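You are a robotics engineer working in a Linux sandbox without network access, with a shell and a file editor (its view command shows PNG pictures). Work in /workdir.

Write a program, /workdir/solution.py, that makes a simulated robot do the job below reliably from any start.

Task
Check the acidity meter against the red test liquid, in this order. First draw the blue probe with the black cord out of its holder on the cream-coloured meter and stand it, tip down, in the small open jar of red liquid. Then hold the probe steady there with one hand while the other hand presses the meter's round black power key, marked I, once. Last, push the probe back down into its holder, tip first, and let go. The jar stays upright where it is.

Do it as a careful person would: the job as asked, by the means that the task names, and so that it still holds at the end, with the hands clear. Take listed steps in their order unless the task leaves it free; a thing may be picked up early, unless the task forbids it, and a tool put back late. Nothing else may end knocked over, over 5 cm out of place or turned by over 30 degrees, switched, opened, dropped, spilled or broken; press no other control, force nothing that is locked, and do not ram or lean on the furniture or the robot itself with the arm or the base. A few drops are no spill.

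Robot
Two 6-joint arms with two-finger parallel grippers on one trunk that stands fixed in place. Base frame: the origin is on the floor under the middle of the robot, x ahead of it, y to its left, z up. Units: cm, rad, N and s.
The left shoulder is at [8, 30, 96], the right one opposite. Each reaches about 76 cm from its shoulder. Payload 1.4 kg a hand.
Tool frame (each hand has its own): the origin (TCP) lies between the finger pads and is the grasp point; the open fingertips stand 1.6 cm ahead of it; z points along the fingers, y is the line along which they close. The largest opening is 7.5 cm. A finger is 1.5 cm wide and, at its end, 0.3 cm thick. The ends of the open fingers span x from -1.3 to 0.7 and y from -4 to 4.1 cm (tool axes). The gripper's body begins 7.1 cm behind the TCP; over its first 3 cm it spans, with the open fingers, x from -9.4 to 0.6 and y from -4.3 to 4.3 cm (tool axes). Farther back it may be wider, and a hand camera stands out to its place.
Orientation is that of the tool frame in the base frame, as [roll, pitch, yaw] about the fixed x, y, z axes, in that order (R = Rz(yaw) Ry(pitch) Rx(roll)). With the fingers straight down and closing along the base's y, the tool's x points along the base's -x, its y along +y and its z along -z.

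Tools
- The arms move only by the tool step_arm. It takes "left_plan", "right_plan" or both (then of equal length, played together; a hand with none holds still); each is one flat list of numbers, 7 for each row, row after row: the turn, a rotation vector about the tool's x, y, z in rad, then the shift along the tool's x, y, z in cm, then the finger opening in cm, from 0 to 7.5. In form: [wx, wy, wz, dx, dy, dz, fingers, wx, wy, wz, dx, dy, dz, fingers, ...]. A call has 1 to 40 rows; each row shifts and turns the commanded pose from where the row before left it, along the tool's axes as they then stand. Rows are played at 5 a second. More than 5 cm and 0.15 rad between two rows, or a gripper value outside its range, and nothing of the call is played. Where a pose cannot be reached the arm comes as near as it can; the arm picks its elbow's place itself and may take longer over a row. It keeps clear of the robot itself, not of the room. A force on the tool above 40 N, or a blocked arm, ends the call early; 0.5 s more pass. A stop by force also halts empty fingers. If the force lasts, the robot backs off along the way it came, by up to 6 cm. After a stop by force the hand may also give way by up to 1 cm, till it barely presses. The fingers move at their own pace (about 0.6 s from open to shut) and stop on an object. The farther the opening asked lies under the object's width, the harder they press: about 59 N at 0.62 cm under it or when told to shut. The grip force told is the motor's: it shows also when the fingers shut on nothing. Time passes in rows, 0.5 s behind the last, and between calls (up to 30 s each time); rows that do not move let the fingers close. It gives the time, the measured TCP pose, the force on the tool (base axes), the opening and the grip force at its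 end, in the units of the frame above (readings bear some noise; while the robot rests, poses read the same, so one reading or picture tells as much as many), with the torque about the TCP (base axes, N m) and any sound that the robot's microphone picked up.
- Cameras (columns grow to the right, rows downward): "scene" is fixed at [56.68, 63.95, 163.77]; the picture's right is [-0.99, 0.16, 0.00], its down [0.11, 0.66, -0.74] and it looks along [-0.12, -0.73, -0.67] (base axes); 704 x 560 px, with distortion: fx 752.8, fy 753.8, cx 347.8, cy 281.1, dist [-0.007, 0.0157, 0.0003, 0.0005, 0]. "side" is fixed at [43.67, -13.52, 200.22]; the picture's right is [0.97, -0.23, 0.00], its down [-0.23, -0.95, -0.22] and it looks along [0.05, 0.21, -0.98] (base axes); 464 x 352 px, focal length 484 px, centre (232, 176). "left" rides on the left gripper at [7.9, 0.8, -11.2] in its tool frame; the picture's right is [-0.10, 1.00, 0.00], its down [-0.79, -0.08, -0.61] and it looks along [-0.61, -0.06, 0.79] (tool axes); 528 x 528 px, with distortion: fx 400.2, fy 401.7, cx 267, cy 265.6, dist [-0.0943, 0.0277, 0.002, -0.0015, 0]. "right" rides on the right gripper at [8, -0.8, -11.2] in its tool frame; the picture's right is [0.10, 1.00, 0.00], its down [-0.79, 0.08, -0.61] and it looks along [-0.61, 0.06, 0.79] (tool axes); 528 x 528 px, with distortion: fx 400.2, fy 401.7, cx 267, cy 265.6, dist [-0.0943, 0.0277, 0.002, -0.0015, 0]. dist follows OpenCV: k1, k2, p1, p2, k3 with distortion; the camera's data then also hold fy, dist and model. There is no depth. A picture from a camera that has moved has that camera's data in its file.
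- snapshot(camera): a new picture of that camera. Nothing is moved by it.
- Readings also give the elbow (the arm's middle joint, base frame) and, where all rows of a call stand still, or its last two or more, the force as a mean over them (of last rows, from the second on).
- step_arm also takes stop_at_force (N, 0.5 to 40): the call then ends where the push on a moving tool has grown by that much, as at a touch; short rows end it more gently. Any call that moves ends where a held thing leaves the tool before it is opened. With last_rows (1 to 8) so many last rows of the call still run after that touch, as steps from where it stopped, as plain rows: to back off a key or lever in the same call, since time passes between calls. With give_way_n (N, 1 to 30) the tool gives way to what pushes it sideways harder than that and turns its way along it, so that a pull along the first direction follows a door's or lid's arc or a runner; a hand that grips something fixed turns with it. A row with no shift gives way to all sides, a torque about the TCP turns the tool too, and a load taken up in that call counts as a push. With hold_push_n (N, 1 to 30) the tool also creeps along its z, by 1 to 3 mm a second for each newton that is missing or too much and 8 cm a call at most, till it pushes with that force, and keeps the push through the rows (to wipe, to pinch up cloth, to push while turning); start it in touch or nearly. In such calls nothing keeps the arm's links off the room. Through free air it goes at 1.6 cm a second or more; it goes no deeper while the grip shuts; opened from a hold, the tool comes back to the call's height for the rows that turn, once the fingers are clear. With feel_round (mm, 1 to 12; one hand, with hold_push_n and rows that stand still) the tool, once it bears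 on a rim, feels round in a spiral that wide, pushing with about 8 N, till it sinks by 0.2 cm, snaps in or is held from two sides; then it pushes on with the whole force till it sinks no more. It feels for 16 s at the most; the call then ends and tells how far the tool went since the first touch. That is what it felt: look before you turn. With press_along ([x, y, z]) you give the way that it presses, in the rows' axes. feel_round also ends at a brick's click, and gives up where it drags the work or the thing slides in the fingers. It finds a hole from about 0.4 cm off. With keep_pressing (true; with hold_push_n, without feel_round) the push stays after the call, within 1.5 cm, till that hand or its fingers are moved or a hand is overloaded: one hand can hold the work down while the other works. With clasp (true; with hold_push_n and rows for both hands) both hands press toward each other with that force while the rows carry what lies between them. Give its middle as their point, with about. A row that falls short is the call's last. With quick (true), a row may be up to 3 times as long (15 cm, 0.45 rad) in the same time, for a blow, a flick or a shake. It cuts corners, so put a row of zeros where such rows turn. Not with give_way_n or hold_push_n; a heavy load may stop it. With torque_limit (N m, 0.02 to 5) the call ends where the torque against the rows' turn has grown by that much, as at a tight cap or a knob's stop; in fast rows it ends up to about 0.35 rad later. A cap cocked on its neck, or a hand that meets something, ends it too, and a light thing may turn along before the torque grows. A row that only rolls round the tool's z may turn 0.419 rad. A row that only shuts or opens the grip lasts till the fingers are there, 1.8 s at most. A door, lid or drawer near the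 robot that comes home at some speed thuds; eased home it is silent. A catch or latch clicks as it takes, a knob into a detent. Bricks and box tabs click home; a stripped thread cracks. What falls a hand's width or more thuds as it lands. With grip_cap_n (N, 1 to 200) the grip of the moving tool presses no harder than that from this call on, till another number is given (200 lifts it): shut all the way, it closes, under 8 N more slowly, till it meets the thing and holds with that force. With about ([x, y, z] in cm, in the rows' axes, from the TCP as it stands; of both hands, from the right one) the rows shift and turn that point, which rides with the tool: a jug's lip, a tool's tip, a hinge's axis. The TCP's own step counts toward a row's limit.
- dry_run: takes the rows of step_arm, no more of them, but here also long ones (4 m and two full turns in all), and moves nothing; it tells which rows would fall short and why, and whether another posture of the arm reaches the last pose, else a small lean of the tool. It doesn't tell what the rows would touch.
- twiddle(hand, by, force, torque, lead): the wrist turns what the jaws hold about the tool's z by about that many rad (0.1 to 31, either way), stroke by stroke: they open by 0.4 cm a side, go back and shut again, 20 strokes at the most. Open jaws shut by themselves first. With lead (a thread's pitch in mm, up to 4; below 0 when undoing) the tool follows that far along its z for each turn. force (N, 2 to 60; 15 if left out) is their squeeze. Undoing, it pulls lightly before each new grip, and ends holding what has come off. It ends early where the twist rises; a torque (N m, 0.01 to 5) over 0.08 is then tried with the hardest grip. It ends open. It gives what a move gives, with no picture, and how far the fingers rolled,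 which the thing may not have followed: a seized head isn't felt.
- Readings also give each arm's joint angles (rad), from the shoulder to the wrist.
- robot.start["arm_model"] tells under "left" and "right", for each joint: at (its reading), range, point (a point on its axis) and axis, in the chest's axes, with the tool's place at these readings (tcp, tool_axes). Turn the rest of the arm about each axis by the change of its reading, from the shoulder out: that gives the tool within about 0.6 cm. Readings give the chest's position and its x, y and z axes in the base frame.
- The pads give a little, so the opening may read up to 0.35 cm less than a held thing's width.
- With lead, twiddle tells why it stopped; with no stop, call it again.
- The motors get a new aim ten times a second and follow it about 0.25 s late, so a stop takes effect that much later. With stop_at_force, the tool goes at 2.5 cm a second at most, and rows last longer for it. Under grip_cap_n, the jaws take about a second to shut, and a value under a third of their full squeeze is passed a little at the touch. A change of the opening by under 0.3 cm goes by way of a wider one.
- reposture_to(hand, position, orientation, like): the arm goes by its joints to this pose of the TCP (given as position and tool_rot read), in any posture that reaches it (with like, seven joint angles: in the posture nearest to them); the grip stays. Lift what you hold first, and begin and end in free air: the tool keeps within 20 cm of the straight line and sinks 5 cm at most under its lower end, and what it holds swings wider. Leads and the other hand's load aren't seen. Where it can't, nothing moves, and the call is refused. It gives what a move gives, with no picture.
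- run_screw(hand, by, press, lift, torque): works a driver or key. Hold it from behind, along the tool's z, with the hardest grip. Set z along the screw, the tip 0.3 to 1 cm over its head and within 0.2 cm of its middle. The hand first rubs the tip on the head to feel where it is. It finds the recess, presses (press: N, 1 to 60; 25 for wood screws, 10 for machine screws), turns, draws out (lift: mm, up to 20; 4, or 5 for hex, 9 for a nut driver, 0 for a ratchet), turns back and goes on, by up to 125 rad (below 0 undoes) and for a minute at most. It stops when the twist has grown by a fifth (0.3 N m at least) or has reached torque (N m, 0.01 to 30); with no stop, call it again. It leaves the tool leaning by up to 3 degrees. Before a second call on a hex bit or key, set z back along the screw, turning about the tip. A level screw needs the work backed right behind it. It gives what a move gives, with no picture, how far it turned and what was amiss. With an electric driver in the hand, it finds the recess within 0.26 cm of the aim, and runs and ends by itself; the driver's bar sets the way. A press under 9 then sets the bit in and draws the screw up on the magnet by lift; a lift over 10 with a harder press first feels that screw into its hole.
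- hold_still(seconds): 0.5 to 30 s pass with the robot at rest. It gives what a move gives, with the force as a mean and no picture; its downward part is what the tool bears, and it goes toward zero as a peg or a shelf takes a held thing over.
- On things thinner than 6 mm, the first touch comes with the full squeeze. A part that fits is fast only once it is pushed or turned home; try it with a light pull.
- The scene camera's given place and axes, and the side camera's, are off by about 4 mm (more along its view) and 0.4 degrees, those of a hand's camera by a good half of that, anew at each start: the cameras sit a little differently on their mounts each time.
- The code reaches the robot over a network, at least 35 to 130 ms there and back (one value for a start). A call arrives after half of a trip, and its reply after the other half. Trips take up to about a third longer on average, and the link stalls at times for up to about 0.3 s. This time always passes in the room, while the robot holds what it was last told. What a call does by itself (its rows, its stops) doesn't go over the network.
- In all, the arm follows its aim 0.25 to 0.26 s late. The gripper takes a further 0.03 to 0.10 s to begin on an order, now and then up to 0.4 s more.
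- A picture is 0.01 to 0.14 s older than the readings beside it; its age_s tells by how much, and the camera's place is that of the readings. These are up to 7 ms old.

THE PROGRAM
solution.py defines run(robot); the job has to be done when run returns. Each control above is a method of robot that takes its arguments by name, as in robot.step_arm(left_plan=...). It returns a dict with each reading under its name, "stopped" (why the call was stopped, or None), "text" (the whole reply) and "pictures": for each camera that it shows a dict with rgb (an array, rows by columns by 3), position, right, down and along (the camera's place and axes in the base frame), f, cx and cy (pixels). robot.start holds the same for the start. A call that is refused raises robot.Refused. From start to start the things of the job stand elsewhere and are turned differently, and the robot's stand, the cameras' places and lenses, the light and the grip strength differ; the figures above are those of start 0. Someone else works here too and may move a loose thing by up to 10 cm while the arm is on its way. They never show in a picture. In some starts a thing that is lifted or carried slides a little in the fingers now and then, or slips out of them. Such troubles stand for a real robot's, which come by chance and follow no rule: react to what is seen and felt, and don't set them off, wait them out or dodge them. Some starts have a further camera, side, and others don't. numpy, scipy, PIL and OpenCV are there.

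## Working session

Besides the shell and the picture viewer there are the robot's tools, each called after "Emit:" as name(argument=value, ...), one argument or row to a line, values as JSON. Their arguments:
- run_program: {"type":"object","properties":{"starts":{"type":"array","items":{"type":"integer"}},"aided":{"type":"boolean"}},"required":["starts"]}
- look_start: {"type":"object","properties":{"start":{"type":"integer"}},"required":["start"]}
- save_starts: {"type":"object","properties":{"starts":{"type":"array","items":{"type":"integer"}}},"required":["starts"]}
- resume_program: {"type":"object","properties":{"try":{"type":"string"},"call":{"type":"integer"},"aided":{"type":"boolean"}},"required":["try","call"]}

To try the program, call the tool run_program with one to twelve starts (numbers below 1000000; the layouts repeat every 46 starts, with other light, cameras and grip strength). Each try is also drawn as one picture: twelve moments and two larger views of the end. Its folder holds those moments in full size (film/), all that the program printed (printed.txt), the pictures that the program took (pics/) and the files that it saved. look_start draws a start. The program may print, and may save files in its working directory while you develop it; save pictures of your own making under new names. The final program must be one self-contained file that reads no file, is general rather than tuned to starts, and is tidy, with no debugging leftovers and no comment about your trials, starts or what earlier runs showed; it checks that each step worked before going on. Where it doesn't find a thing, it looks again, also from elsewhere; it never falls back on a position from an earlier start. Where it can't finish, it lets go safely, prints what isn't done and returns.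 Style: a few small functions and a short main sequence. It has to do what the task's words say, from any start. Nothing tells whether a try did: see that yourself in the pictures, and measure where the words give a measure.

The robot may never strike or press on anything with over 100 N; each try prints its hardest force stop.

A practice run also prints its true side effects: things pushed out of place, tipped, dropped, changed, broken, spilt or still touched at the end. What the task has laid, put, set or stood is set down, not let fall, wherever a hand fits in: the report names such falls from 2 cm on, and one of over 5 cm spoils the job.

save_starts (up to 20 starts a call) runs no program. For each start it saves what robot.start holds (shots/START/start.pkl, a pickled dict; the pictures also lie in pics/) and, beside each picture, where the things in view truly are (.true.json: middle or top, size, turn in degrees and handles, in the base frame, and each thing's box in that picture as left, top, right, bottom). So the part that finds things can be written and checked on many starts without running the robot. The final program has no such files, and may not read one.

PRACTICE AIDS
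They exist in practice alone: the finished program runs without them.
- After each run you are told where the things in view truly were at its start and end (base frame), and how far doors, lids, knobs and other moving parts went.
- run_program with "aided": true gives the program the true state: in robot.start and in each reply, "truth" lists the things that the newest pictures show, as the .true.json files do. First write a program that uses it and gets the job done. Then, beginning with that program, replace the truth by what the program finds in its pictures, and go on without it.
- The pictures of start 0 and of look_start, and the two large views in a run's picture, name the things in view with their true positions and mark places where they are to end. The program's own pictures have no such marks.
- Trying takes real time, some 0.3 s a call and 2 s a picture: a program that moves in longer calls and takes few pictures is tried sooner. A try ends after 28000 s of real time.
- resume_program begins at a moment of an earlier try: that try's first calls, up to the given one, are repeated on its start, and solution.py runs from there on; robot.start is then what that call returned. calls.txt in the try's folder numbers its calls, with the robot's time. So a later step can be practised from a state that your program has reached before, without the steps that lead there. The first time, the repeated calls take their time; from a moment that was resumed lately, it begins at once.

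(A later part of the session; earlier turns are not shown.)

```bash
cd /workdir && cat src/c_arm.py src/d_cell.py
```

```text
# ---------------------------------------------------------------- one arm

LOWEST = np.array([-2.5, -1.53, 0.44, -1.53, -1.53, -2.05])  # the elbow stays bent, lest it snap through
HIGHEST = np.array([2.5, 2.05, 3.05, 1.53, 1.53, 2.05])
FRICTION = np.radians([0.15, 0.55, 0.45, 0.4, 0.22, 0.15])  # by this the joints trail their command
UPPER, FORE, CRANK = 26.4, np.hypot(6, 24.5), np.arctan2(6, 24.5)
WIDE, AJAR = 7.5, 4.5

# Balls (x, y, z, radius) that stand for a finger, the hand's body and the forearm.
FINGER_BALLS = np.array([(0.2, 0.2, 1, 0.8), (-0.7, 0.3, -0.7, 1.5), (-1.6, 0.5, -3, 2.3),
                         (-1.8, 0.3, -5.8, 2.6), (-6.5, 0.3, -5.8, 2.9)])
HAND_BALLS = np.array([(x, y, -7.5, 2.8) for x in (-2, -7) for y in (-2, 2)]
                      + [(-4.4, 0, z, 3.4) for z in (-11.5, -15, -18)] + [(-10.5, 0, -16.6, 4)]
                      + [(x, 0, -11.8, 1.3) for x in (1, 3.2, 5.3)])
FOREARM_BALLS = np.array([(0, 0, 0, 5), (-6, 0, 6, 4), (-6, 0, 12, 3.5), (-6, 0, 18, 3.5), (-6, 0, 24.5, 4.5)])
PROBE_BALLS = np.array([(0, 0, z, 0.6) for z in (0.6, 3, 6, 9)] + [(0, 0, z, 1.3) for z in (11.5, 14, 17)])


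def pitched(pitch):
    """A hand that points along x and down by pitch, its camera below it."""
    return about(Y, np.pi / 2 + pitch)


def place_balls(pose, balls):
    centres = apply(pose, balls[:, :3])
    return np.concatenate([centres, np.broadcast_to(balls[:, 3:], centres.shape[:-1] + (1,))], -1)


class Arm:
    """Kinematics, calibration and motion of one arm. Joint angles are as the motors read them."""

    def __init__(self, robot, name, side):
        self.robot, self.name, self.side = robot, name, side
        self.base = np.array([6, 30 * side, 96.0])
        self.bias, self.sightings = np.zeros(9), []  # errors of the six joints and of the base
        self.opening, self.held = WIDE, None  # held: the probe's pose in the tool frame
        self.read(robot.start)
        self.sent, self.aim = self.reading, self.q
        self.mount = self.given_mount = np.linalg.inv(self.reading) @ View(robot.start['pictures'][name], 0).pose
        self.home = self.joints(frame((24, 40 * side, 115)) @ about(Z, 0.3 * side) @ pitched(1.0))[0]

    def read(self, reply):
        axes = Rotation.from_euler('xyz', reply[self.name + '_tool_rot']).as_matrix()
        self.gap = reply[self.name + '_opening']
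        self.note(frame(reply[self.name + '_position'], axes))

    def note(self, reading):
        self.reading = reading
        self.q, self.exact = (self.joints(reading, np.zeros(9), elbow)[0] for elbow in (LOWEST[2], 0))

    def links(self, q=None, bias=None):
        """Poses of the forearm and the tool."""
        bias = self.bias if bias is None else bias
        a = np.moveaxis((self.exact if q is None else q) + bias[:6], -1, 0)
        forearm = (frame(self.base + bias[6:]) @ about(Z, a[0]) @ frame(2 * X) @ about(Y, a[1])
                   @ frame(UPPER * Z) @ about(Y, a[2]))
        return forearm, (forearm @ frame((-6, 0, 24.5)) @ about(Y, a[3]) @ frame(7.4 * Z)
                         @ about(X, a[4]) @ about(Z, a[5]) @ frame((4.4, 0, 16.63)))

    def tool(self, q=None, bias=None):
        return self.links(q, bias)[1]

    def joints(self, tool, bias=None, elbow=LOWEST[2]):
        """Joint angles for tool poses, and the reach to spare in cm (negative where out of reach)."""
        bias = self.bias if bias is None else bias
        x, y, z = np.moveaxis(apply(tool, (-4.4, 0, -16.63)) - self.base - bias[6:], -1, 0)
        swing = np.arctan2(y, x)
        m = about(Z, -swing) @ tool
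        slope = (np.arctan2(m[..., 0, 2], m[..., 2, 2]) + 1.5) % (2 * np.pi) - 1.5
        r, z = np.hypot(x, y) - 2 - 7.4 * np.sin(slope), z - 7.4 * np.cos(slope)
        bend = np.arccos(np.clip((r * r + z * z - UPPER ** 2 - FORE ** 2) / (2 * UPPER * FORE), -1, 1))
        bend = np.maximum(bend, elbow + bias[2] - CRANK)
        lift = np.arctan2(r, z) - np.arctan2(FORE * np.sin(bend), UPPER + FORE * np.cos(bend))
        q = np.stack([swing, lift, bend + CRANK, slope - lift - bend - CRANK, -np.arcsin(m[..., 1, 2].clip(-1, 1)),
                      np.arctan2(m[..., 1, 0], m[..., 1, 1])], -1) - bias[:6]
        free = np.minimum(np.delete(q - LOWEST, 2, -1).min(-1), (HIGHEST - q).min(-1))
        return q, np.minimum(UPPER + FORE - 0.1 - np.hypot(r, z), 15 * free)

    def heading(self, place):
        return np.arctan2(*(place - self.base)[1::-1])

    def above(self, tool, by):
        """Joint angles for a tool pose that is raised by the shoulder alone, which needs no further reach."""
        return self.joints(tool)[0] - np.eye(6)[1] * by / np.linalg.norm(tool[:3, 3] - self.base)

    def probe(self):
        return self.tool() @ self.held

    def balls(self, q=None, laden=False):
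        forearm, tool = self.links(q)
        finger = FINGER_BALLS + (0, self.opening / 2 if self.held is None else 0.75, 0, 0)
        hand = [finger, finger * (1, -1, 1, 1), HAND_BALLS]
        if laden and self.held is not None:
            hand.append(place_balls(self.held, PROBE_BALLS[:4]))
        hand.append([(8, 0.8 * self.side, -11.7, 1.75)])
        return np.concatenate([place_balls(forearm, FOREARM_BALLS), place_balls(tool, np.vstack(hand))], -2)

    def calibrate(self, camera, marks):
        """Refit the arm's errors, given where its camera truly is now, as judged by these marks."""
        self.sightings.append((self.exact, apply(np.linalg.inv(camera), marks), marks))
        q, seen, marks = map(np.array, zip(*self.sightings))
        weights = np.r_[np.full(len(q) - 1, 1.5), 5.0][:, None, None]

        def misses(bias):
            errors = weights * (apply(self.tool(q, bias) @ self.mount, seen) - marks)
            return np.r_[errors.ravel(), bias[:6] / 0.04, bias[6:] / (0.8, 0.8, 0.4)]
        self.bias = least_squares(misses, self.bias).x

    def send(self, aims, rest=2, **options):
        """Command joint angles row by row; gives the reply's text."""
        rows = []
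        for aim in np.clip(np.reshape(aims, (-1, 6)), LOWEST - 0.02, HIGHEST):
            whole = offset(self.sent, self.tool(aim, np.zeros(9)))
            parts = int(max(np.linalg.norm(whole[:3]) / 4.8, np.linalg.norm(whole[3:]) / 0.14)) + 1
            for pose in self.tool(np.linspace(self.aim, aim, parts + 1)[1:], np.zeros(9)):
                step, self.sent = offset(self.sent, pose), pose
                rows.append(np.r_[step[3:], step[:3], self.opening])
            self.aim = aim
        rows += [np.r_[np.zeros(6), self.opening]] * rest
        for k in range(0, len(rows), 40):
            reply = self.robot.step_arm(**{self.name + '_plan': np.ravel(rows[k:k + 40]).tolist()}, **options)
            self.read(reply)
            if reply['stopped'] or 'out of reach' in reply['text']:
                self.sent, self.aim = self.reading, self.q
                raise Trouble(f"the {self.name} arm was stopped: {reply['stopped'] or 'out of reach'}")
        return reply['text']

    def follow(self, path, pace):
        """Go smoothly through joint angles at about pace cm a row, commanding ahead by the friction."""
        path = np.vstack([self.q, path])
        moved = np.linalg.norm(np.diff(self.tool(path)[:, :3, 3], axis=0), axis=1)
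        way = np.r_[0, np.cumsum(np.maximum(moved, 35 * np.linalg.norm(np.diff(path, axis=0), axis=1)) + 1e-6)]
        times = (1 - np.cos(np.linspace(0, np.pi, int(1.6 * way[-1] / pace) + 3))) / 2 * way[-1]
        path = np.column_stack([np.interp(times, way, joint) for joint in path.T])
        lag, aims = np.clip(self.aim - self.q, -FRICTION, FRICTION), []
        for q, step in zip(path[1:], np.diff(path, axis=0)):
            lag = lag + (np.sign(step) * FRICTION - lag) * np.minimum(1, 2 * abs(step) / FRICTION)
            aims.append(q + lag)
        self.send(aims)

    def glide(self, goal, pace=1.2):
        """Go straight to a tool pose."""
        here = self.tool()
        self.follow(self.joints(here @ nudge(np.outer(np.linspace(0, 1, 9)[1:], offset(here, goal))))[0], pace)

    def steer(self, joints, measure, change, rows=1):
        """Shift the command of some joints, so that a measure of the tool's pose changes by so much."""
        values, step = measure(self.tool(self.q + TWITCHES)), np.zeros(6)
        step[joints] = np.linalg.solve((values[1:] - values[0])[joints].T / TWITCHES.max(), change)
        return self.send(self.aim + np.outer(np.arange(1, rows + 1) / rows, step))

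    def centre(self, point, goal, within=0.1):
        """Bring a point that hangs below the wrist over a goal. The wrist does it, as it sticks least."""
        for _ in range(10):
            miss = (goal - apply(self.tool(), point))[:2]
            if np.hypot(*miss) > within:
                self.steer([3, 4], lambda tool: apply(tool, point)[:, :2], 0.7 * miss, int(np.hypot(*miss) / 0.5) + 2)

    def lower(self, by):
        """Command the tool down by the shoulder alone: near the bench that leaves its place as it is."""
        self.steer([1], lambda tool: tool[:, 2:3, 3], [-by], int(abs(by) / 0.4) + 2)

    def level(self, point, height, within=0.35, falling=False):
        """Bring a point of the tool to a height, or as far down as it will go. A command goes unanswered
        while friction takes it up, unless the tool was falling already; beyond that the tool is borne."""
        miss, unanswered, still = apply(self.tool(), point)[2] - height, 1.6 * falling, not falling
        for _ in range(16):
            if abs(miss) < within or unanswered > 2.9:
                return
            step = np.sign(miss) * max(abs(np.clip(0.7 * miss, -3, 0.7)), 0.5 if still else 0.2)
            self.lower(step)
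            fell = miss + height - apply(self.tool(), point)[2]
            unanswered = 0 if step < 0 else 1.6 if fell > 0.6 * step else unanswered + step - fell
            miss, still = miss - fell, abs(fell) < 0.1

    def fingers(self, opening):
        self.opening = opening
        self.send([], rest=6, grip_cap_n=35)

# ---------------------------------------------------------------- the work cell

# Boxes (least and greatest corner, in the meter's frame) that the arms keep out of: the bench, the meter
# and its holder, and room for what stands to the right, to the left and behind.
KEEP_OUT = np.array([[(-41, -150, -50), (90, 150, 0)], [(-1, -1, 0), (1, 1, HOLDER_RIM)],
                     [(-7, -13, 0), (7, -2, 3.3)], [(-2.5, -13, 0), (7, -2, 5.2)], [(1.5, -13, 0), (7, -2, 7)],
                     [(-11, -90, 0), (90, -18.5, 11)], [(-10, -90, 0), (90, -25, 20)],
                     [(-22, -90, 0), (90, -38, 30)], [(-35, -90, 0), (90, -50, 36)],
                     [(-11, 9, 0), (90, 90, 6)], [(-27, 38, 0), (90, 90, 10)], [(9, -90, 0), (90, 90, 25)]])


class Cell:
    """What is known of the bench, and moves of the arms that keep clear of it."""

    def __init__(self, robot):
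        self.robot, self.left, self.right = robot, Arm(robot, 'left', 1), Arm(robot, 'right', -1)
        self.meter = self.jar = self.probe = None  # probe: its pose while no hand holds it
        self.carrier = self.style = None  # the hand that reaches the holder, and its grip on the probe
        self.meter_seen = self.jar_seen = False  # in the latest pictures
        self.was_on = None
        self.fixed = {name: None for name in ('scene', 'side') if name in robot.start['pictures']}

    def other(self, arm):
        return self.right if arm is self.left else self.left

    def clearance(self, arm, q, travelling):
        """The gap round each ball of an arm. The probe counts only while the arm travels."""
        balls, near = arm.balls(q, travelling), [self.other(arm).balls(laden=True) + (0, 0, 0, 0.7)]
        if travelling and self.probe is not None:
            near.append(place_balls(self.probe, PROBE_BALLS))
        near, centres = np.vstack(near), balls[..., :3].reshape(-1, 3)
        local, gaps = apply(np.linalg.inv(self.meter), centres), (cdist(centres, near[:, :3]) - near[:, 3]).min(1)
        for low, high in KEEP_OUT:
            gaps = np.minimum(gaps, np.linalg.norm(local - local.clip(low, high), axis=1))
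        if self.jar is not None:  # the jar tips easily and is given 1 cm more
            x, y, z = (centres - self.jar[:3, 3]).T
            gaps = np.minimum(gaps, np.hypot((np.hypot(x, y) - 2.3).clip(0), (z - JAR_RIM).clip(0)) - 1)
        return gaps.reshape(balls.shape[:-1]) - balls[..., 3]

    def choose(self, arm, poses, spread, wish=lambda x: 0, travelling=False):
        """The offsets x within +-spread whose tool poses(x) are best reached and clear, and their cost."""
        def rate(x):
            q, spare = arm.joints(poses(x))
            gaps = self.clearance(arm, q, travelling)
            tight = (np.maximum(0, 3.5 + 1.5 * travelling - gaps) ** 2).sum(-1) + 8 * np.maximum(0, 1.5 - spare) ** 2
            barred = np.maximum(0, np.maximum(0.4 - gaps.min(-1), -0.4 * spare)).max(-1)
            return tight.max(-1) + 300 * barred + 2 * ((x / spread) ** 2).sum(-1) + wish(x), barred
        spread = np.array(spread) + 1e-6
        x = search(lambda x: rate(x)[0], spread, 400, 5)
        cost, barred = rate(x[None])
        if barred[0] > 0.2:
            raise Trouble(f'the {arm.name} arm has no room there')
        return poses(x[None])[0], x, cost[0]

    def travel(self, arm, goal):
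        """Go to joint angles by a curve that keeps clear of everything."""
        t = np.linspace(0, 1, 21)[1:, None]
        bulges = np.hstack([t * (1 - t) ** 2, t ** 2 * (1 - t)]) * 6.75

        def path(x):
            return np.clip(arm.q + t * (goal - arm.q) + bulges @ x.reshape(-1, 2, 6), LOWEST, HIGHEST)

        def cost(x):
            gaps = self.clearance(arm, path(x), True)
            return (np.maximum(0, 4 - gaps) ** 3).sum((1, 2)) + 60 * (x ** 2).sum(1)
        x = np.zeros((1, 12))
        if cost(x)[0] > 5:
            x = search(cost, np.array([0.3, 0.5, 0.5, 0.5, 0.3, 0.2] * 2), 200, 5)[None]
        gaps = self.clearance(arm, np.vstack([arm.q, path(x)[0]]), True).min(-1)
        if gaps.min() < min(0.3, gaps[0] - 0.2, gaps[-1] - 0.2):
            raise Trouble(f'the {arm.name} arm finds no free way')
        arm.follow(path(x)[0], 4 if arm.held is None else 2.5)

    def go(self, arm, tool):
        self.travel(arm, arm.joints(tool)[0])

    def rest(self, arm):
        if abs(arm.q - arm.home).max() > 0.1:
            self.travel(arm, arm.home)

    def watch(self, arm, points, aside=0.0):
        """Bring a hand's camera to where it sees the points; `aside` asks for another direction."""
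        if arm.opening != WIDE:
            arm.fingers(WIDE)
        middle, far = points.mean(0), self.other(arm).balls()

        def poses(x):
            eye = (frame(middle) @ about(Z, arm.heading(middle) + x[:, 0]) @ about(Y, 0.45 + x[:, 1])
                   @ frame(np.outer(-28 - x[:, 2], X)))
            return (eye @ about(Z, x[:, 3]) @ pitched(0.35 + x[:, 4]) @ frame(-arm.mount[:3, 3]))[:, None]

        def unseen(x):
            tool = poses(x)[:, 0]
            into = np.linalg.inv(tool @ arm.mount)
            rays, own = apply(into, points), arm.balls(arm.joints(tool)[0])[:, :-4]
            balls = np.concatenate([own, np.broadcast_to(far, (len(x),) + far.shape)], 1)
            centres = apply(into, balls[..., :3])
            along = np.einsum('npi,nbi->npb', unit(rays), centres).clip(0, np.linalg.norm(rays, axis=2)[..., None])
            miss = np.linalg.norm(along[..., None] * unit(rays)[:, :, None] - centres[:, None], axis=3)
            hidden = (balls[:, None, :, 3] + 0.3 - miss).max(2).clip(0, 1)
            outside = ((abs(rays[..., :2]).max(2) / rays[..., 2].clip(1) - 0.56) * 8).clip(0, 3)
            return 40 * (hidden + outside).mean(1) + 15 * (x[:, 0] - aside) ** 2 * bool(aside)
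        self.go(arm, self.choose(arm, poses, [1.0, 0.4, 12, 0.4, 0.3], unseen, travelling=True)[0][0])

    def glance(self, arm):
        """A picture from a hand."""
        view = View(self.robot.snapshot(camera=arm.name)['pictures'][arm.name], 0.2)
        arm.note(view.pose @ np.linalg.inv(arm.given_mount))
        view.pose = arm.tool() @ arm.mount
        return view

    def correct(self, arm, view):
        """Calibrate an arm by its picture of the meter; tells whether that shows the meter."""
        first = not arm.sightings
        if first:
            tool, (share,) = locate([view], FINGERS, arm.tool(), [0.8, 0.8, 0.8, 0, 0, 0])
            if share > 0.6:
                arm.mount = np.linalg.inv(tool) @ view.pose
        share = register(view, self.meter, *((2.5, 0.11) if first else (0.6, 0.025)))
        if share > SURE:
            arm.calibrate(view.pose, apply(self.meter, CASE))
        return share > 0.45

    def fixed_views(self):
        views = []
        for name, known in self.fixed.items():
            view = View(self.robot.snapshot(camera=name)['pictures'][name], 0.7)
            if known is not None:
                view.pose, view.doubt = known, 0.07
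            views.append(view)
        return views

    def follow_meter(self, views, reach):
        """Keep the meter's place up to date; tells whether it is seen within reach of the last one."""
        if not views:
            return False
        meter, shares = locate(views, METER, self.meter, [reach, reach, 0, 0, 0, reach / 20], -7 * Y, int(1500 * reach))
        if shares.max() > SURE:
            if self.probe is not None and np.hypot(*(self.probe - self.meter)[:2, 3]) < 1:
                self.probe = meter @ np.linalg.inv(self.meter) @ self.probe
            self.meter = meter
        return shares.max() > SURE

    def look(self, *arms):
        """New pictures from these hands and the fixed cameras. They keep the places of meter and jar up to date,
        and the meter serves to correct the cameras."""
        hands, fixed = [self.glance(arm) for arm in arms], self.fixed_views()
        sure = [view for view in fixed if view.doubt < 0.1]
        if self.meter is not None:
            for views, reach in ((sure, 0.5), (sure, 12), (hands, 12)):
                self.meter_seen = any([self.follow_meter(views, reach), *map(self.correct, arms, hands)])
                if self.meter_seen:
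                    break
            for name, view in zip(self.fixed, fixed):
                if self.fixed[name] is None and register(view, self.meter, 1.2, 0.016) > SURE:
                    self.fixed[name] = view.pose
        if self.jar is not None:
            self.jar_seen = False
            with suppress(Trouble):
                self.jar, self.jar_seen = find_jar(hands + fixed, self.jar, 12), True
        return hands + fixed

    def seek(self, find):
        """Find a thing with the fixed cameras or, failing that, with the hands' cameras from several places."""
        for arm, swing in ((self.left, 0), (self.right, 0.8), (self.left, 0.8), (self.right, 1.2), (self.left, 1.2)):
            if swing:
                arm.follow([arm.home - np.eye(6)[0] * swing * arm.side], 4)
            views = self.look(arm) if swing else self.look()
            if swing:
                arm.follow([arm.home], 4)
            try:
                return find(views)
            except Trouble as trouble:
                failure = trouble
        raise failure
```

```bash
cd /workdir && cat src/e_job.py
```

```text
# ---------------------------------------------------------------- planning

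DEPTHS = np.array([-1.3, 0.3, 1.8, 3.5, 5.3, HOLDER_RIM - HOLDER_FLOOR])  # of the tip under the holder's rim
TIPS = np.array([(0.75, 1.25, 1.7), (0.75, -1.25, 1.7)])  # corners of the finger that presses and the one that rests
ANY_GRIP = (0.15, 0.3, 0.3)  # a grip's style: its pitch, its depth, and by how much the pitch may differ


def grip(spin, pitch, depth):
    """The tool's pose on the probe's cap, in the probe's frame; depth: the cap's place along the fingers."""
    return about(Z, spin) @ frame(GRIP * Z) @ pitched(pitch) @ frame(np.multiply.outer(-depth, Z))


def backed(rise, lengths):
    """Shifts of the tool backward and, by the angles `rise`, upward."""
    way = np.outer(np.cos(rise), Z) + np.outer(abs(np.sin(rise)), X)
    return frame(-way[:, None] * np.array(lengths)[:, None])


def holder_path(cell, arm, spin, lean):
    """Probe poses down the holder. It leans towards the arm by a share of the holder's play."""
    inside = np.maximum(DEPTHS, 0) / 2
    tilt = abs(lean[:, None]) * np.minimum(0.16, 0.22 / (inside + 0.01))
    return (frame(cell.meter[:3, 3] + np.outer(HOLDER_RIM - inside, Z)) @ about(Z, arm.heading(cell.meter[:3, 3]))
            @ about(Y, -tilt) @ about(Z, spin[:, None]) @ frame(np.outer(inside - DEPTHS, Z)))


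def choose_carrier(cell):
    """The hand that takes the probe out and back, and its grip. The left is best: the key is on the right."""
    options = []
    for arm, handicap in ((cell.left, 0), (cell.right, 10)):
        def poses(x):
            path = holder_path(cell, arm, x[:, 0], x[:, 1]) @ grip(0, 0.2 + x[:, 2], 0.3 + x[:, 3])[:, None]
            return np.concatenate([path, path[:, -1:] @ backed(x[:, 4], (3.5, 7))], 1)
        with suppress(Trouble):
            _, x, cost = cell.choose(arm, poses, [0.6, 1, 0.45, 0.6, 1.2])
            options.append((cost + handicap, arm, (0.2 + x[2], 0.3 + x[3], 0)))
    if not options:
        raise Trouble('the holder is out of reach')
    return min(options, key=lambda option: option[0])[1:]


def way_into_holder(cell, arm, spin=0.0, freedom=0.6):
    """Tool poses that bring the held probe from over the holder down to its floor."""
    def poses(x):
        path = holder_path(cell, arm, spin + x[:, 0], x[:, 1]) @ np.linalg.inv(arm.held)
        return np.concatenate([path, path[:, -1:] @ backed(x[:, 2], (3.5, 7))], 1)
    return cell.choose(arm, poses, [freedom, 1, 1.2])[0][:-2]


def way_into_jar(cell, arm):
    """Tool poses that bring the held probe from over the jar down to its floor."""
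    def poses(x):
        stand = (frame(cell.jar[:3, 3] + 3.5 * Z) @ about(Z, arm.heading(cell.jar[:3, 3]) + x[:, 0])
                 @ about(Y, x[:, 1]) @ frame(-3.5 * Z) @ np.linalg.inv(arm.held))
        return frame(np.outer((JAR_RIM + 1.3, 5, JAR_FLOOR + 0.5), Z)) @ stand[:, None]
    return cell.choose(arm, poses, [1.0, 0.18])[0]


def way_to_probe(cell, arm, style):
    """Tool poses from before the standing probe to its cap, and the probe's pose in the hand there."""
    axis, (pitch, depth, freedom) = cell.probe[:3, 2], style
    probe = frame(cell.probe[:3, 3]) @ turn(unit(np.cross(Z, axis)) * np.arccos(axis[2].clip(-1, 1)))

    def poses(x):
        on = probe @ grip(arm.heading(probe[:3, 3]) + x[:, 0], pitch + x[:, 1], depth)
        return on[:, None] @ backed(x[:, 2], (6, 3, 0))
    way, x, _ = cell.choose(arm, poses, [1.0, freedom, 1.2])
    return way, np.linalg.inv(grip(0, pitch + x[1], depth))


def on_key(cell, arm):
    """The tool's pose with one fingertip on the case and the other raised a little over the power key."""
    face = cell.meter @ FACE

    def poses(x):
        hand = about(Z, arm.heading(face[:3, 3]) + x[:, 0]) @ pitched(0.46 + abs(x[:, 1]))
        nx, ny, _ = (face[:3, 2] @ hand[:, :3, :3]).T
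        spot = frame(apply(face, np.outer(x[:, 2], X) - 0.15 * Z))
        flat = spot @ hand @ about(Z, np.arctan(ny / nx)) @ frame(-TIPS[0])
        rolled = flat @ frame(TIPS[1]) @ about(Z, 0.16 / np.hypot(nx, ny)) @ frame(-TIPS[1])
        return frame(0.7 * Z) @ rolled[:, None]
    return frame(-0.7 * Z) @ cell.choose(arm, poses, [0.6, 0.3, 0.25], lambda x: 300 * x[:, 2] ** 2)[0][0]


# ---------------------------------------------------------------- where the probe is

def in_holder(cell, probe, deeper=-0.5):
    """Whether the probe passes through the holder's mouth, its tip deeper than so far under the rim."""
    tip, axis = probe[:3, 3] - apply(cell.meter, HOLDER_RIM * Z), probe[:3, 2]
    return axis[2] > 0.8 and -tip[2] > deeper and np.hypot(*(tip - axis * min(tip[2], 0) / axis[2])[:2]) < 0.75


def in_jar(cell, probe, deeper=-1.0):
    tip = probe[:3, 3] - apply(cell.jar, JAR_RIM * Z)
    return probe[2, 2] > 0.8 and -tip[2] > deeper and np.hypot(*tip[:2]) < 2.3


def sights(cell, place):
    """Points for a camera to keep in view while the probe is at this place."""
    mast = np.array([(x, -x, z) for z in (0, 5, 10, 15) for x in (1, -1)]) + np.r_[place[:2], BENCH]
    if np.hypot(*(place - cell.meter[:3, 3])[:2]) > 3:
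        return mast
    return np.vstack([apply(cell.meter, CASE), mast * (1, 1, 8 / 15) + (8 + 7 / 15 * BENCH) * Z])


def see_held(cell, arm, free=True):
    """The pose of the held probe. While it hangs free, this also tells how it lies in the hand."""
    pose = see_probe(cell.look(arm, cell.other(arm)), arm.probe(), [1.2, 0.8, 2.5, 0.15, 0.35, 0], GRIP)
    if free:
        arm.held = np.linalg.inv(arm.tool()) @ pose
    return pose


def find_probe(cell, views):
    """The pose of the probe while no hand holds it."""
    guesses = ((cell.meter @ frame(HOLDER_FLOOR * Z), [0.8, 0.8, 0.5, 0.1, 0.1, 0]),
               (cell.jar @ frame(JAR_FLOOR * Z), [1.2, 1.2, 0.4, 0.45, 0.45, 0]))
    for guess, spread in guesses:
        with suppress(Trouble):
            return see_probe(views, guess, spread, 3.5)
    raise Trouble('the probe is not to be seen')


# ---------------------------------------------------------------- handling the probe

def take(cell, arm, style):
    """Grasp the standing probe by its cap."""
    arm.fingers(AJAR)
    for _ in range(4):
        start = way_to_probe(cell, arm, style)[0][0]
        cell.go(arm, start)
        views = cell.look(arm, cell.other(arm))
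        views[0].doubt = 0.03
        cell.probe = find_probe(cell, views)
        way, held = way_to_probe(cell, arm, style)
        if np.linalg.norm(way[0, :3, 3] - start[:3, 3]) < 2:
            break
    arm.follow(arm.joints(way[1:])[0], 1.2)
    arm.level(0 * Z, way[-1, 2, 3])
    arm.fingers(0)
    arm.held, cell.probe = held, None
    if not 1.0 < arm.gap < 1.8:
        let_go(cell, arm)
        raise Trouble('the fingers missed the probe')


def let_go(cell, arm):
    """Open the fingers and draw them back from the probe."""
    cell.probe, arm.held = arm.probe(), None
    arm.fingers(AJAR)
    way = cell.choose(arm, lambda x: arm.tool() @ backed(x[:, 0], (3.5, 7)), [1.2])[0]
    arm.follow(arm.joints(way)[0], 1.2)


def lift_out(cell, arm):
    """Draw the held probe up out of the holder or the jar, till its tip is seen to be clear."""
    probe, rim = arm.probe(), BENCH + HOLDER_RIM
    if in_holder(cell, probe):
        spin = np.arctan2(probe[1, 0], probe[0, 0]) - arm.heading(cell.meter[:3, 3])
        arm.follow(arm.joints(way_into_holder(cell, arm, spin, 0)[-2::-1])[0], 1.0)
    else:
        arm.glide(frame((rim + 1.3 - probe[2, 3]) * Z) @ arm.tool())
    for _ in range(4):
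        arm.level(arm.held[:3, 3], rim + 2.4, 0.6)
        if see_held(cell, arm)[2, 3] > rim + 1.2:
            return
    raise Trouble('the probe does not come clear')


def line_up(cell, arm, way, mouth, within, aside):
    """Bring the probe's tip right over a mouth(), in the pose that the way into it begins with."""
    helper, tip, off, tilt = cell.other(arm), None, np.inf, 0
    for _ in range(9):
        if off > 2.5:
            cell.rest(helper)
            cell.travel(arm, arm.above(way(cell, arm)[0], 3.5))
            cell.watch(helper, sights(cell, mouth()), aside)
        else:
            if off > 1.0 or tilt > 0.08:
                arm.glide(frame(1.2 * Z) @ way(cell, arm)[0])
            arm.level(arm.held[:3, 3], mouth()[2] + 1.2, 0.5)
            arm.centre(arm.held[:3, 3], mouth(), within / 2.5)
        probe = see_held(cell, arm)
        tip = probe[:3, 3] - mouth()
        off, tilt = np.hypot(*tip[:2]), np.linalg.norm(probe[:3, 2] - (way(cell, arm)[0] @ arm.held)[:3, 2])
        if off < within and tilt < 0.08 and 0.2 < tip[2] < 2.2:
            return arm.centre(arm.held[:3, 3], mouth(), within / 1.7)
    if off > 2 * within:
        raise Trouble('the probe does not come into line')


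def settle_in_jar(cell, arm, way):
    arm.follow(arm.joints(way)[0], 0.9)
    arm.level(arm.held[:3, 3], BENCH + JAR_FLOOR - 0.2, 0.2, falling=True)
    if not in_jar(cell, see_held(cell, arm, False), JAR_RIM - 1.6):
        raise Trouble('the probe does not stand in the jar')


def stand_in_jar(cell, arm):
    """Carry the probe over the jar and lower it to the jar's floor."""
    for aside in (0, -0.5, 0.5):
        line_up(cell, arm, way_into_jar, lambda: apply(cell.jar, JAR_RIM * Z), 0.7, aside)
        if cell.jar_seen:
            return settle_in_jar(cell, arm, way_into_jar(cell, arm))
    raise Trouble('the jar is not to be seen')


def change_hands(cell, giver, taker, style):
    """Leave the probe standing in the jar and take it anew."""
    let_go(cell, giver)
    if giver is not taker:
        cell.probe = find_probe(cell, cell.look(giver, taker))
        cell.watch(giver, sights(cell, cell.jar[:3, 3]), 0.3 * taker.side)
    cell.probe = find_probe(cell, cell.look(giver, cell.other(giver)))
    take(cell, taker, style)
    down = way_into_jar(cell, taker)[-1]
    taker.glide(frame(0.8 * Z) @ down, 0.7)
    settle_in_jar(cell, taker, down[None])


def stand_in_holder(cell, arm):
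    """Carry the probe to its holder and push it down in."""
    def mouth():  # aimed a little short, as the tip swings outward on its way down
        return apply(cell.meter, HOLDER_RIM * Z) - 0.22 * unit((cell.meter[:3, 3] - arm.base) * (1, 1, 0))
    for aside in (0, -0.4, 0.4):
        line_up(cell, arm, way_into_holder, mouth, 0.2, aside)
        if cell.meter_seen:
            arm.level(arm.held[:3, 3], BENCH + HOLDER_RIM - 1.7)
            if in_holder(cell, see_held(cell, arm), 0.8):
                break
        arm.level(arm.held[:3, 3], BENCH + HOLDER_RIM + 2)
    else:
        raise Trouble('the probe does not go into its holder')
    probe = arm.probe()
    spin = np.arctan2(probe[1, 0], probe[0, 0]) - arm.heading(cell.meter[:3, 3])
    arm.follow(arm.joints(way_into_holder(cell, arm, spin, 0)[3:])[0], 0.8)
    for _ in range(3):
        arm.level(arm.held[:3, 3], BENCH + HOLDER_FLOOR - 0.05, 0.15, falling=True)
        if in_holder(cell, see_held(cell, arm), DEPTHS[-1] - 0.4):
            return
    raise Trouble('the probe does not go home')


def fetch(cell):
    """Find the probe, take it with the hand that suits the holder best, and draw it out."""
    cell.carrier, cell.style = choose_carrier(cell)
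    cell.watch(cell.other(cell.carrier), sights(cell, cell.probe[:3, 3]), 0.4 * cell.carrier.side)
    take(cell, cell.carrier, cell.style)
    lift_out(cell, cell.carrier)


# ---------------------------------------------------------------- the key

def hover(cell, arm):
    """Bring the hand over the power key, where its camera sees the display; tells whether that is on."""
    for _ in range(4):
        key = apply(cell.meter, FACE[:3, 3])
        cell.travel(arm, arm.above(on_key(cell, arm), 6))
        view = cell.look(arm)[0]
        if cell.meter_seen and np.linalg.norm(apply(cell.meter, FACE[:3, 3]) - key) < 0.4:
            return strokes(view, cell.meter) > 3
    raise Trouble('the power key is not to be seen')


def press(cell, arm):
    """Rest one finger on the case to steady the hand, and roll the other onto the key till the display answers."""
    def tips(tool):  # the height of the pressing finger, and where the resting one is
        return apply(np.linalg.inv(cell.meter @ FACE) @ tool, TIPS).reshape(-1, 6)[:, [2, 4, 5]]

    def roll(down, rows=1):
        return 'click' in arm.steer([3, 4, 5], tips, [-down, 0, 0], rows)
    pose = on_key(cell, arm)
    rest = apply(pose, TIPS[1])
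    arm.follow([arm.above(pose, 1.2)], 1.2)
    arm.centre(TIPS[1], rest)
    arm.lower(apply(arm.tool(), TIPS[1])[2] - rest[2] + 1.8)
    since_click = int(roll(tips(arm.tool())[0] @ (1, 0, -1) - 0.22, 4))
    shown = strokes(cell.glance(arm), cell.meter)
    for _ in range(25):
        since_click += roll(0.015) or since_click > 0
        before, shown = shown, strokes(cell.glance(arm), cell.meter)
        if since_click > 2 or since_click and abs(shown - before) > 1.2:
            break
    roll(-0.35)
    arm.lower(-5)


def press_key(cell, arm):
    """Press the power key once, and leave the meter time for its reading."""
    arm.fingers(2.2)
    for _ in range(4):
        on = hover(cell, arm)
        cell.was_on = on if cell.was_on is None else cell.was_on
        if on != cell.was_on:
            return cell.robot.hold_still(seconds=6)
        press(cell, arm)
    raise Trouble('the power key does not answer')


# ---------------------------------------------------------------- the job

def survey(cell):
    """Find the meter, the jar and the probe, and calibrate both arms on the meter."""
    for arm in (cell.left, cell.right):
        rise = max(0, BENCH + 12 - arm.reading[2, 3])
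        arm.follow([arm.joints(frame((-0.3 * rise, 0, rise)) @ arm.reading)[0], arm.home], 4)
    cell.meter = cell.seek(find_meter)
    cell.probe = cell.meter @ frame(HOLDER_FLOOR * Z)
    cell.jar = cell.seek(lambda views: find_jar(views, cell.meter @ frame(-22 * X), 32))
    for arm in (cell.left, cell.right):
        for aside in (-0.3, 0.3):
            cell.watch(arm, apply(cell.meter, np.vstack([CASE, DISPLAY])), aside)
            cell.look(arm)
        cell.rest(arm)
        if not arm.sightings:
            raise Trouble(f'the {arm.name} camera does not find the meter')


def measure(cell):
    """Stand the probe in the red liquid, and hold it there with the left hand while the right presses the key."""
    fetch(cell)
    stand_in_jar(cell, cell.carrier)
    if cell.carrier is cell.right or abs(np.linalg.inv(cell.left.held)[2, 3] - GRIP) > 1:
        change_hands(cell, cell.carrier, cell.left, ANY_GRIP if cell.carrier is cell.right else cell.style)
    press_key(cell, cell.right)


def put_back(cell):
    """Push the probe back into its holder."""
    if cell.left.held is not None:
        cell.watch(cell.right, sights(cell, cell.jar[:3, 3]))
        if cell.carrier is cell.right:
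            change_hands(cell, cell.left, cell.right, cell.style)
        lift_out(cell, cell.carrier)
    elif not in_holder(cell, cell.probe, DEPTHS[-1] - 0.5):
        fetch(cell)
    if cell.probe is None:
        stand_in_holder(cell, cell.carrier)
    clear_hands(cell)
    if not in_holder(cell, cell.probe, DEPTHS[-1] - 0.5):
        raise Trouble('the probe has not stayed in its holder')


def clear_hands(cell):
    """Let go of the probe where it stands safely, draw both arms back and see where the probe is."""
    for arm in (cell.left, cell.right):
        if arm.held is not None:
            arm.fingers(0)
            for stand in (stand_in_jar, stand_in_holder):
                if arm.gap > 0.7 and not (in_jar(cell, arm.probe(), 0) or in_holder(cell, arm.probe(), 0.5)):
                    with suppress(Trouble):
                        stand(cell, arm)
            if arm.gap > 0.7 and arm.probe()[2, 3] > BENCH + 1.4:
                arm.level(arm.held[:3, 3], BENCH + JAR_FLOOR)
            let_go(cell, arm)
    for arm in (cell.carrier or cell.left, cell.left, cell.right):
        cell.rest(arm)
    if cell.jar is not None:
        cell.probe = cell.seek(lambda views: find_probe(cell, views))


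def attempt(cell, step, what):
    """Try a step up to three times, with cleared hands after each failure; tells whether it worked."""
    for _ in range(3):
        try:
            step(cell)
            return True
        except Exception as trouble:
            why = trouble
        with suppress(Exception):
            clear_hands(cell)
    print(f'Not done: {what} ({why}).')
    return False


def run(robot):
    cell = Cell(robot)
    if attempt(cell, survey, 'the whole job'):
        attempt(cell, measure, 'the reading in the red liquid')
        attempt(cell, put_back, 'putting the probe back')
```

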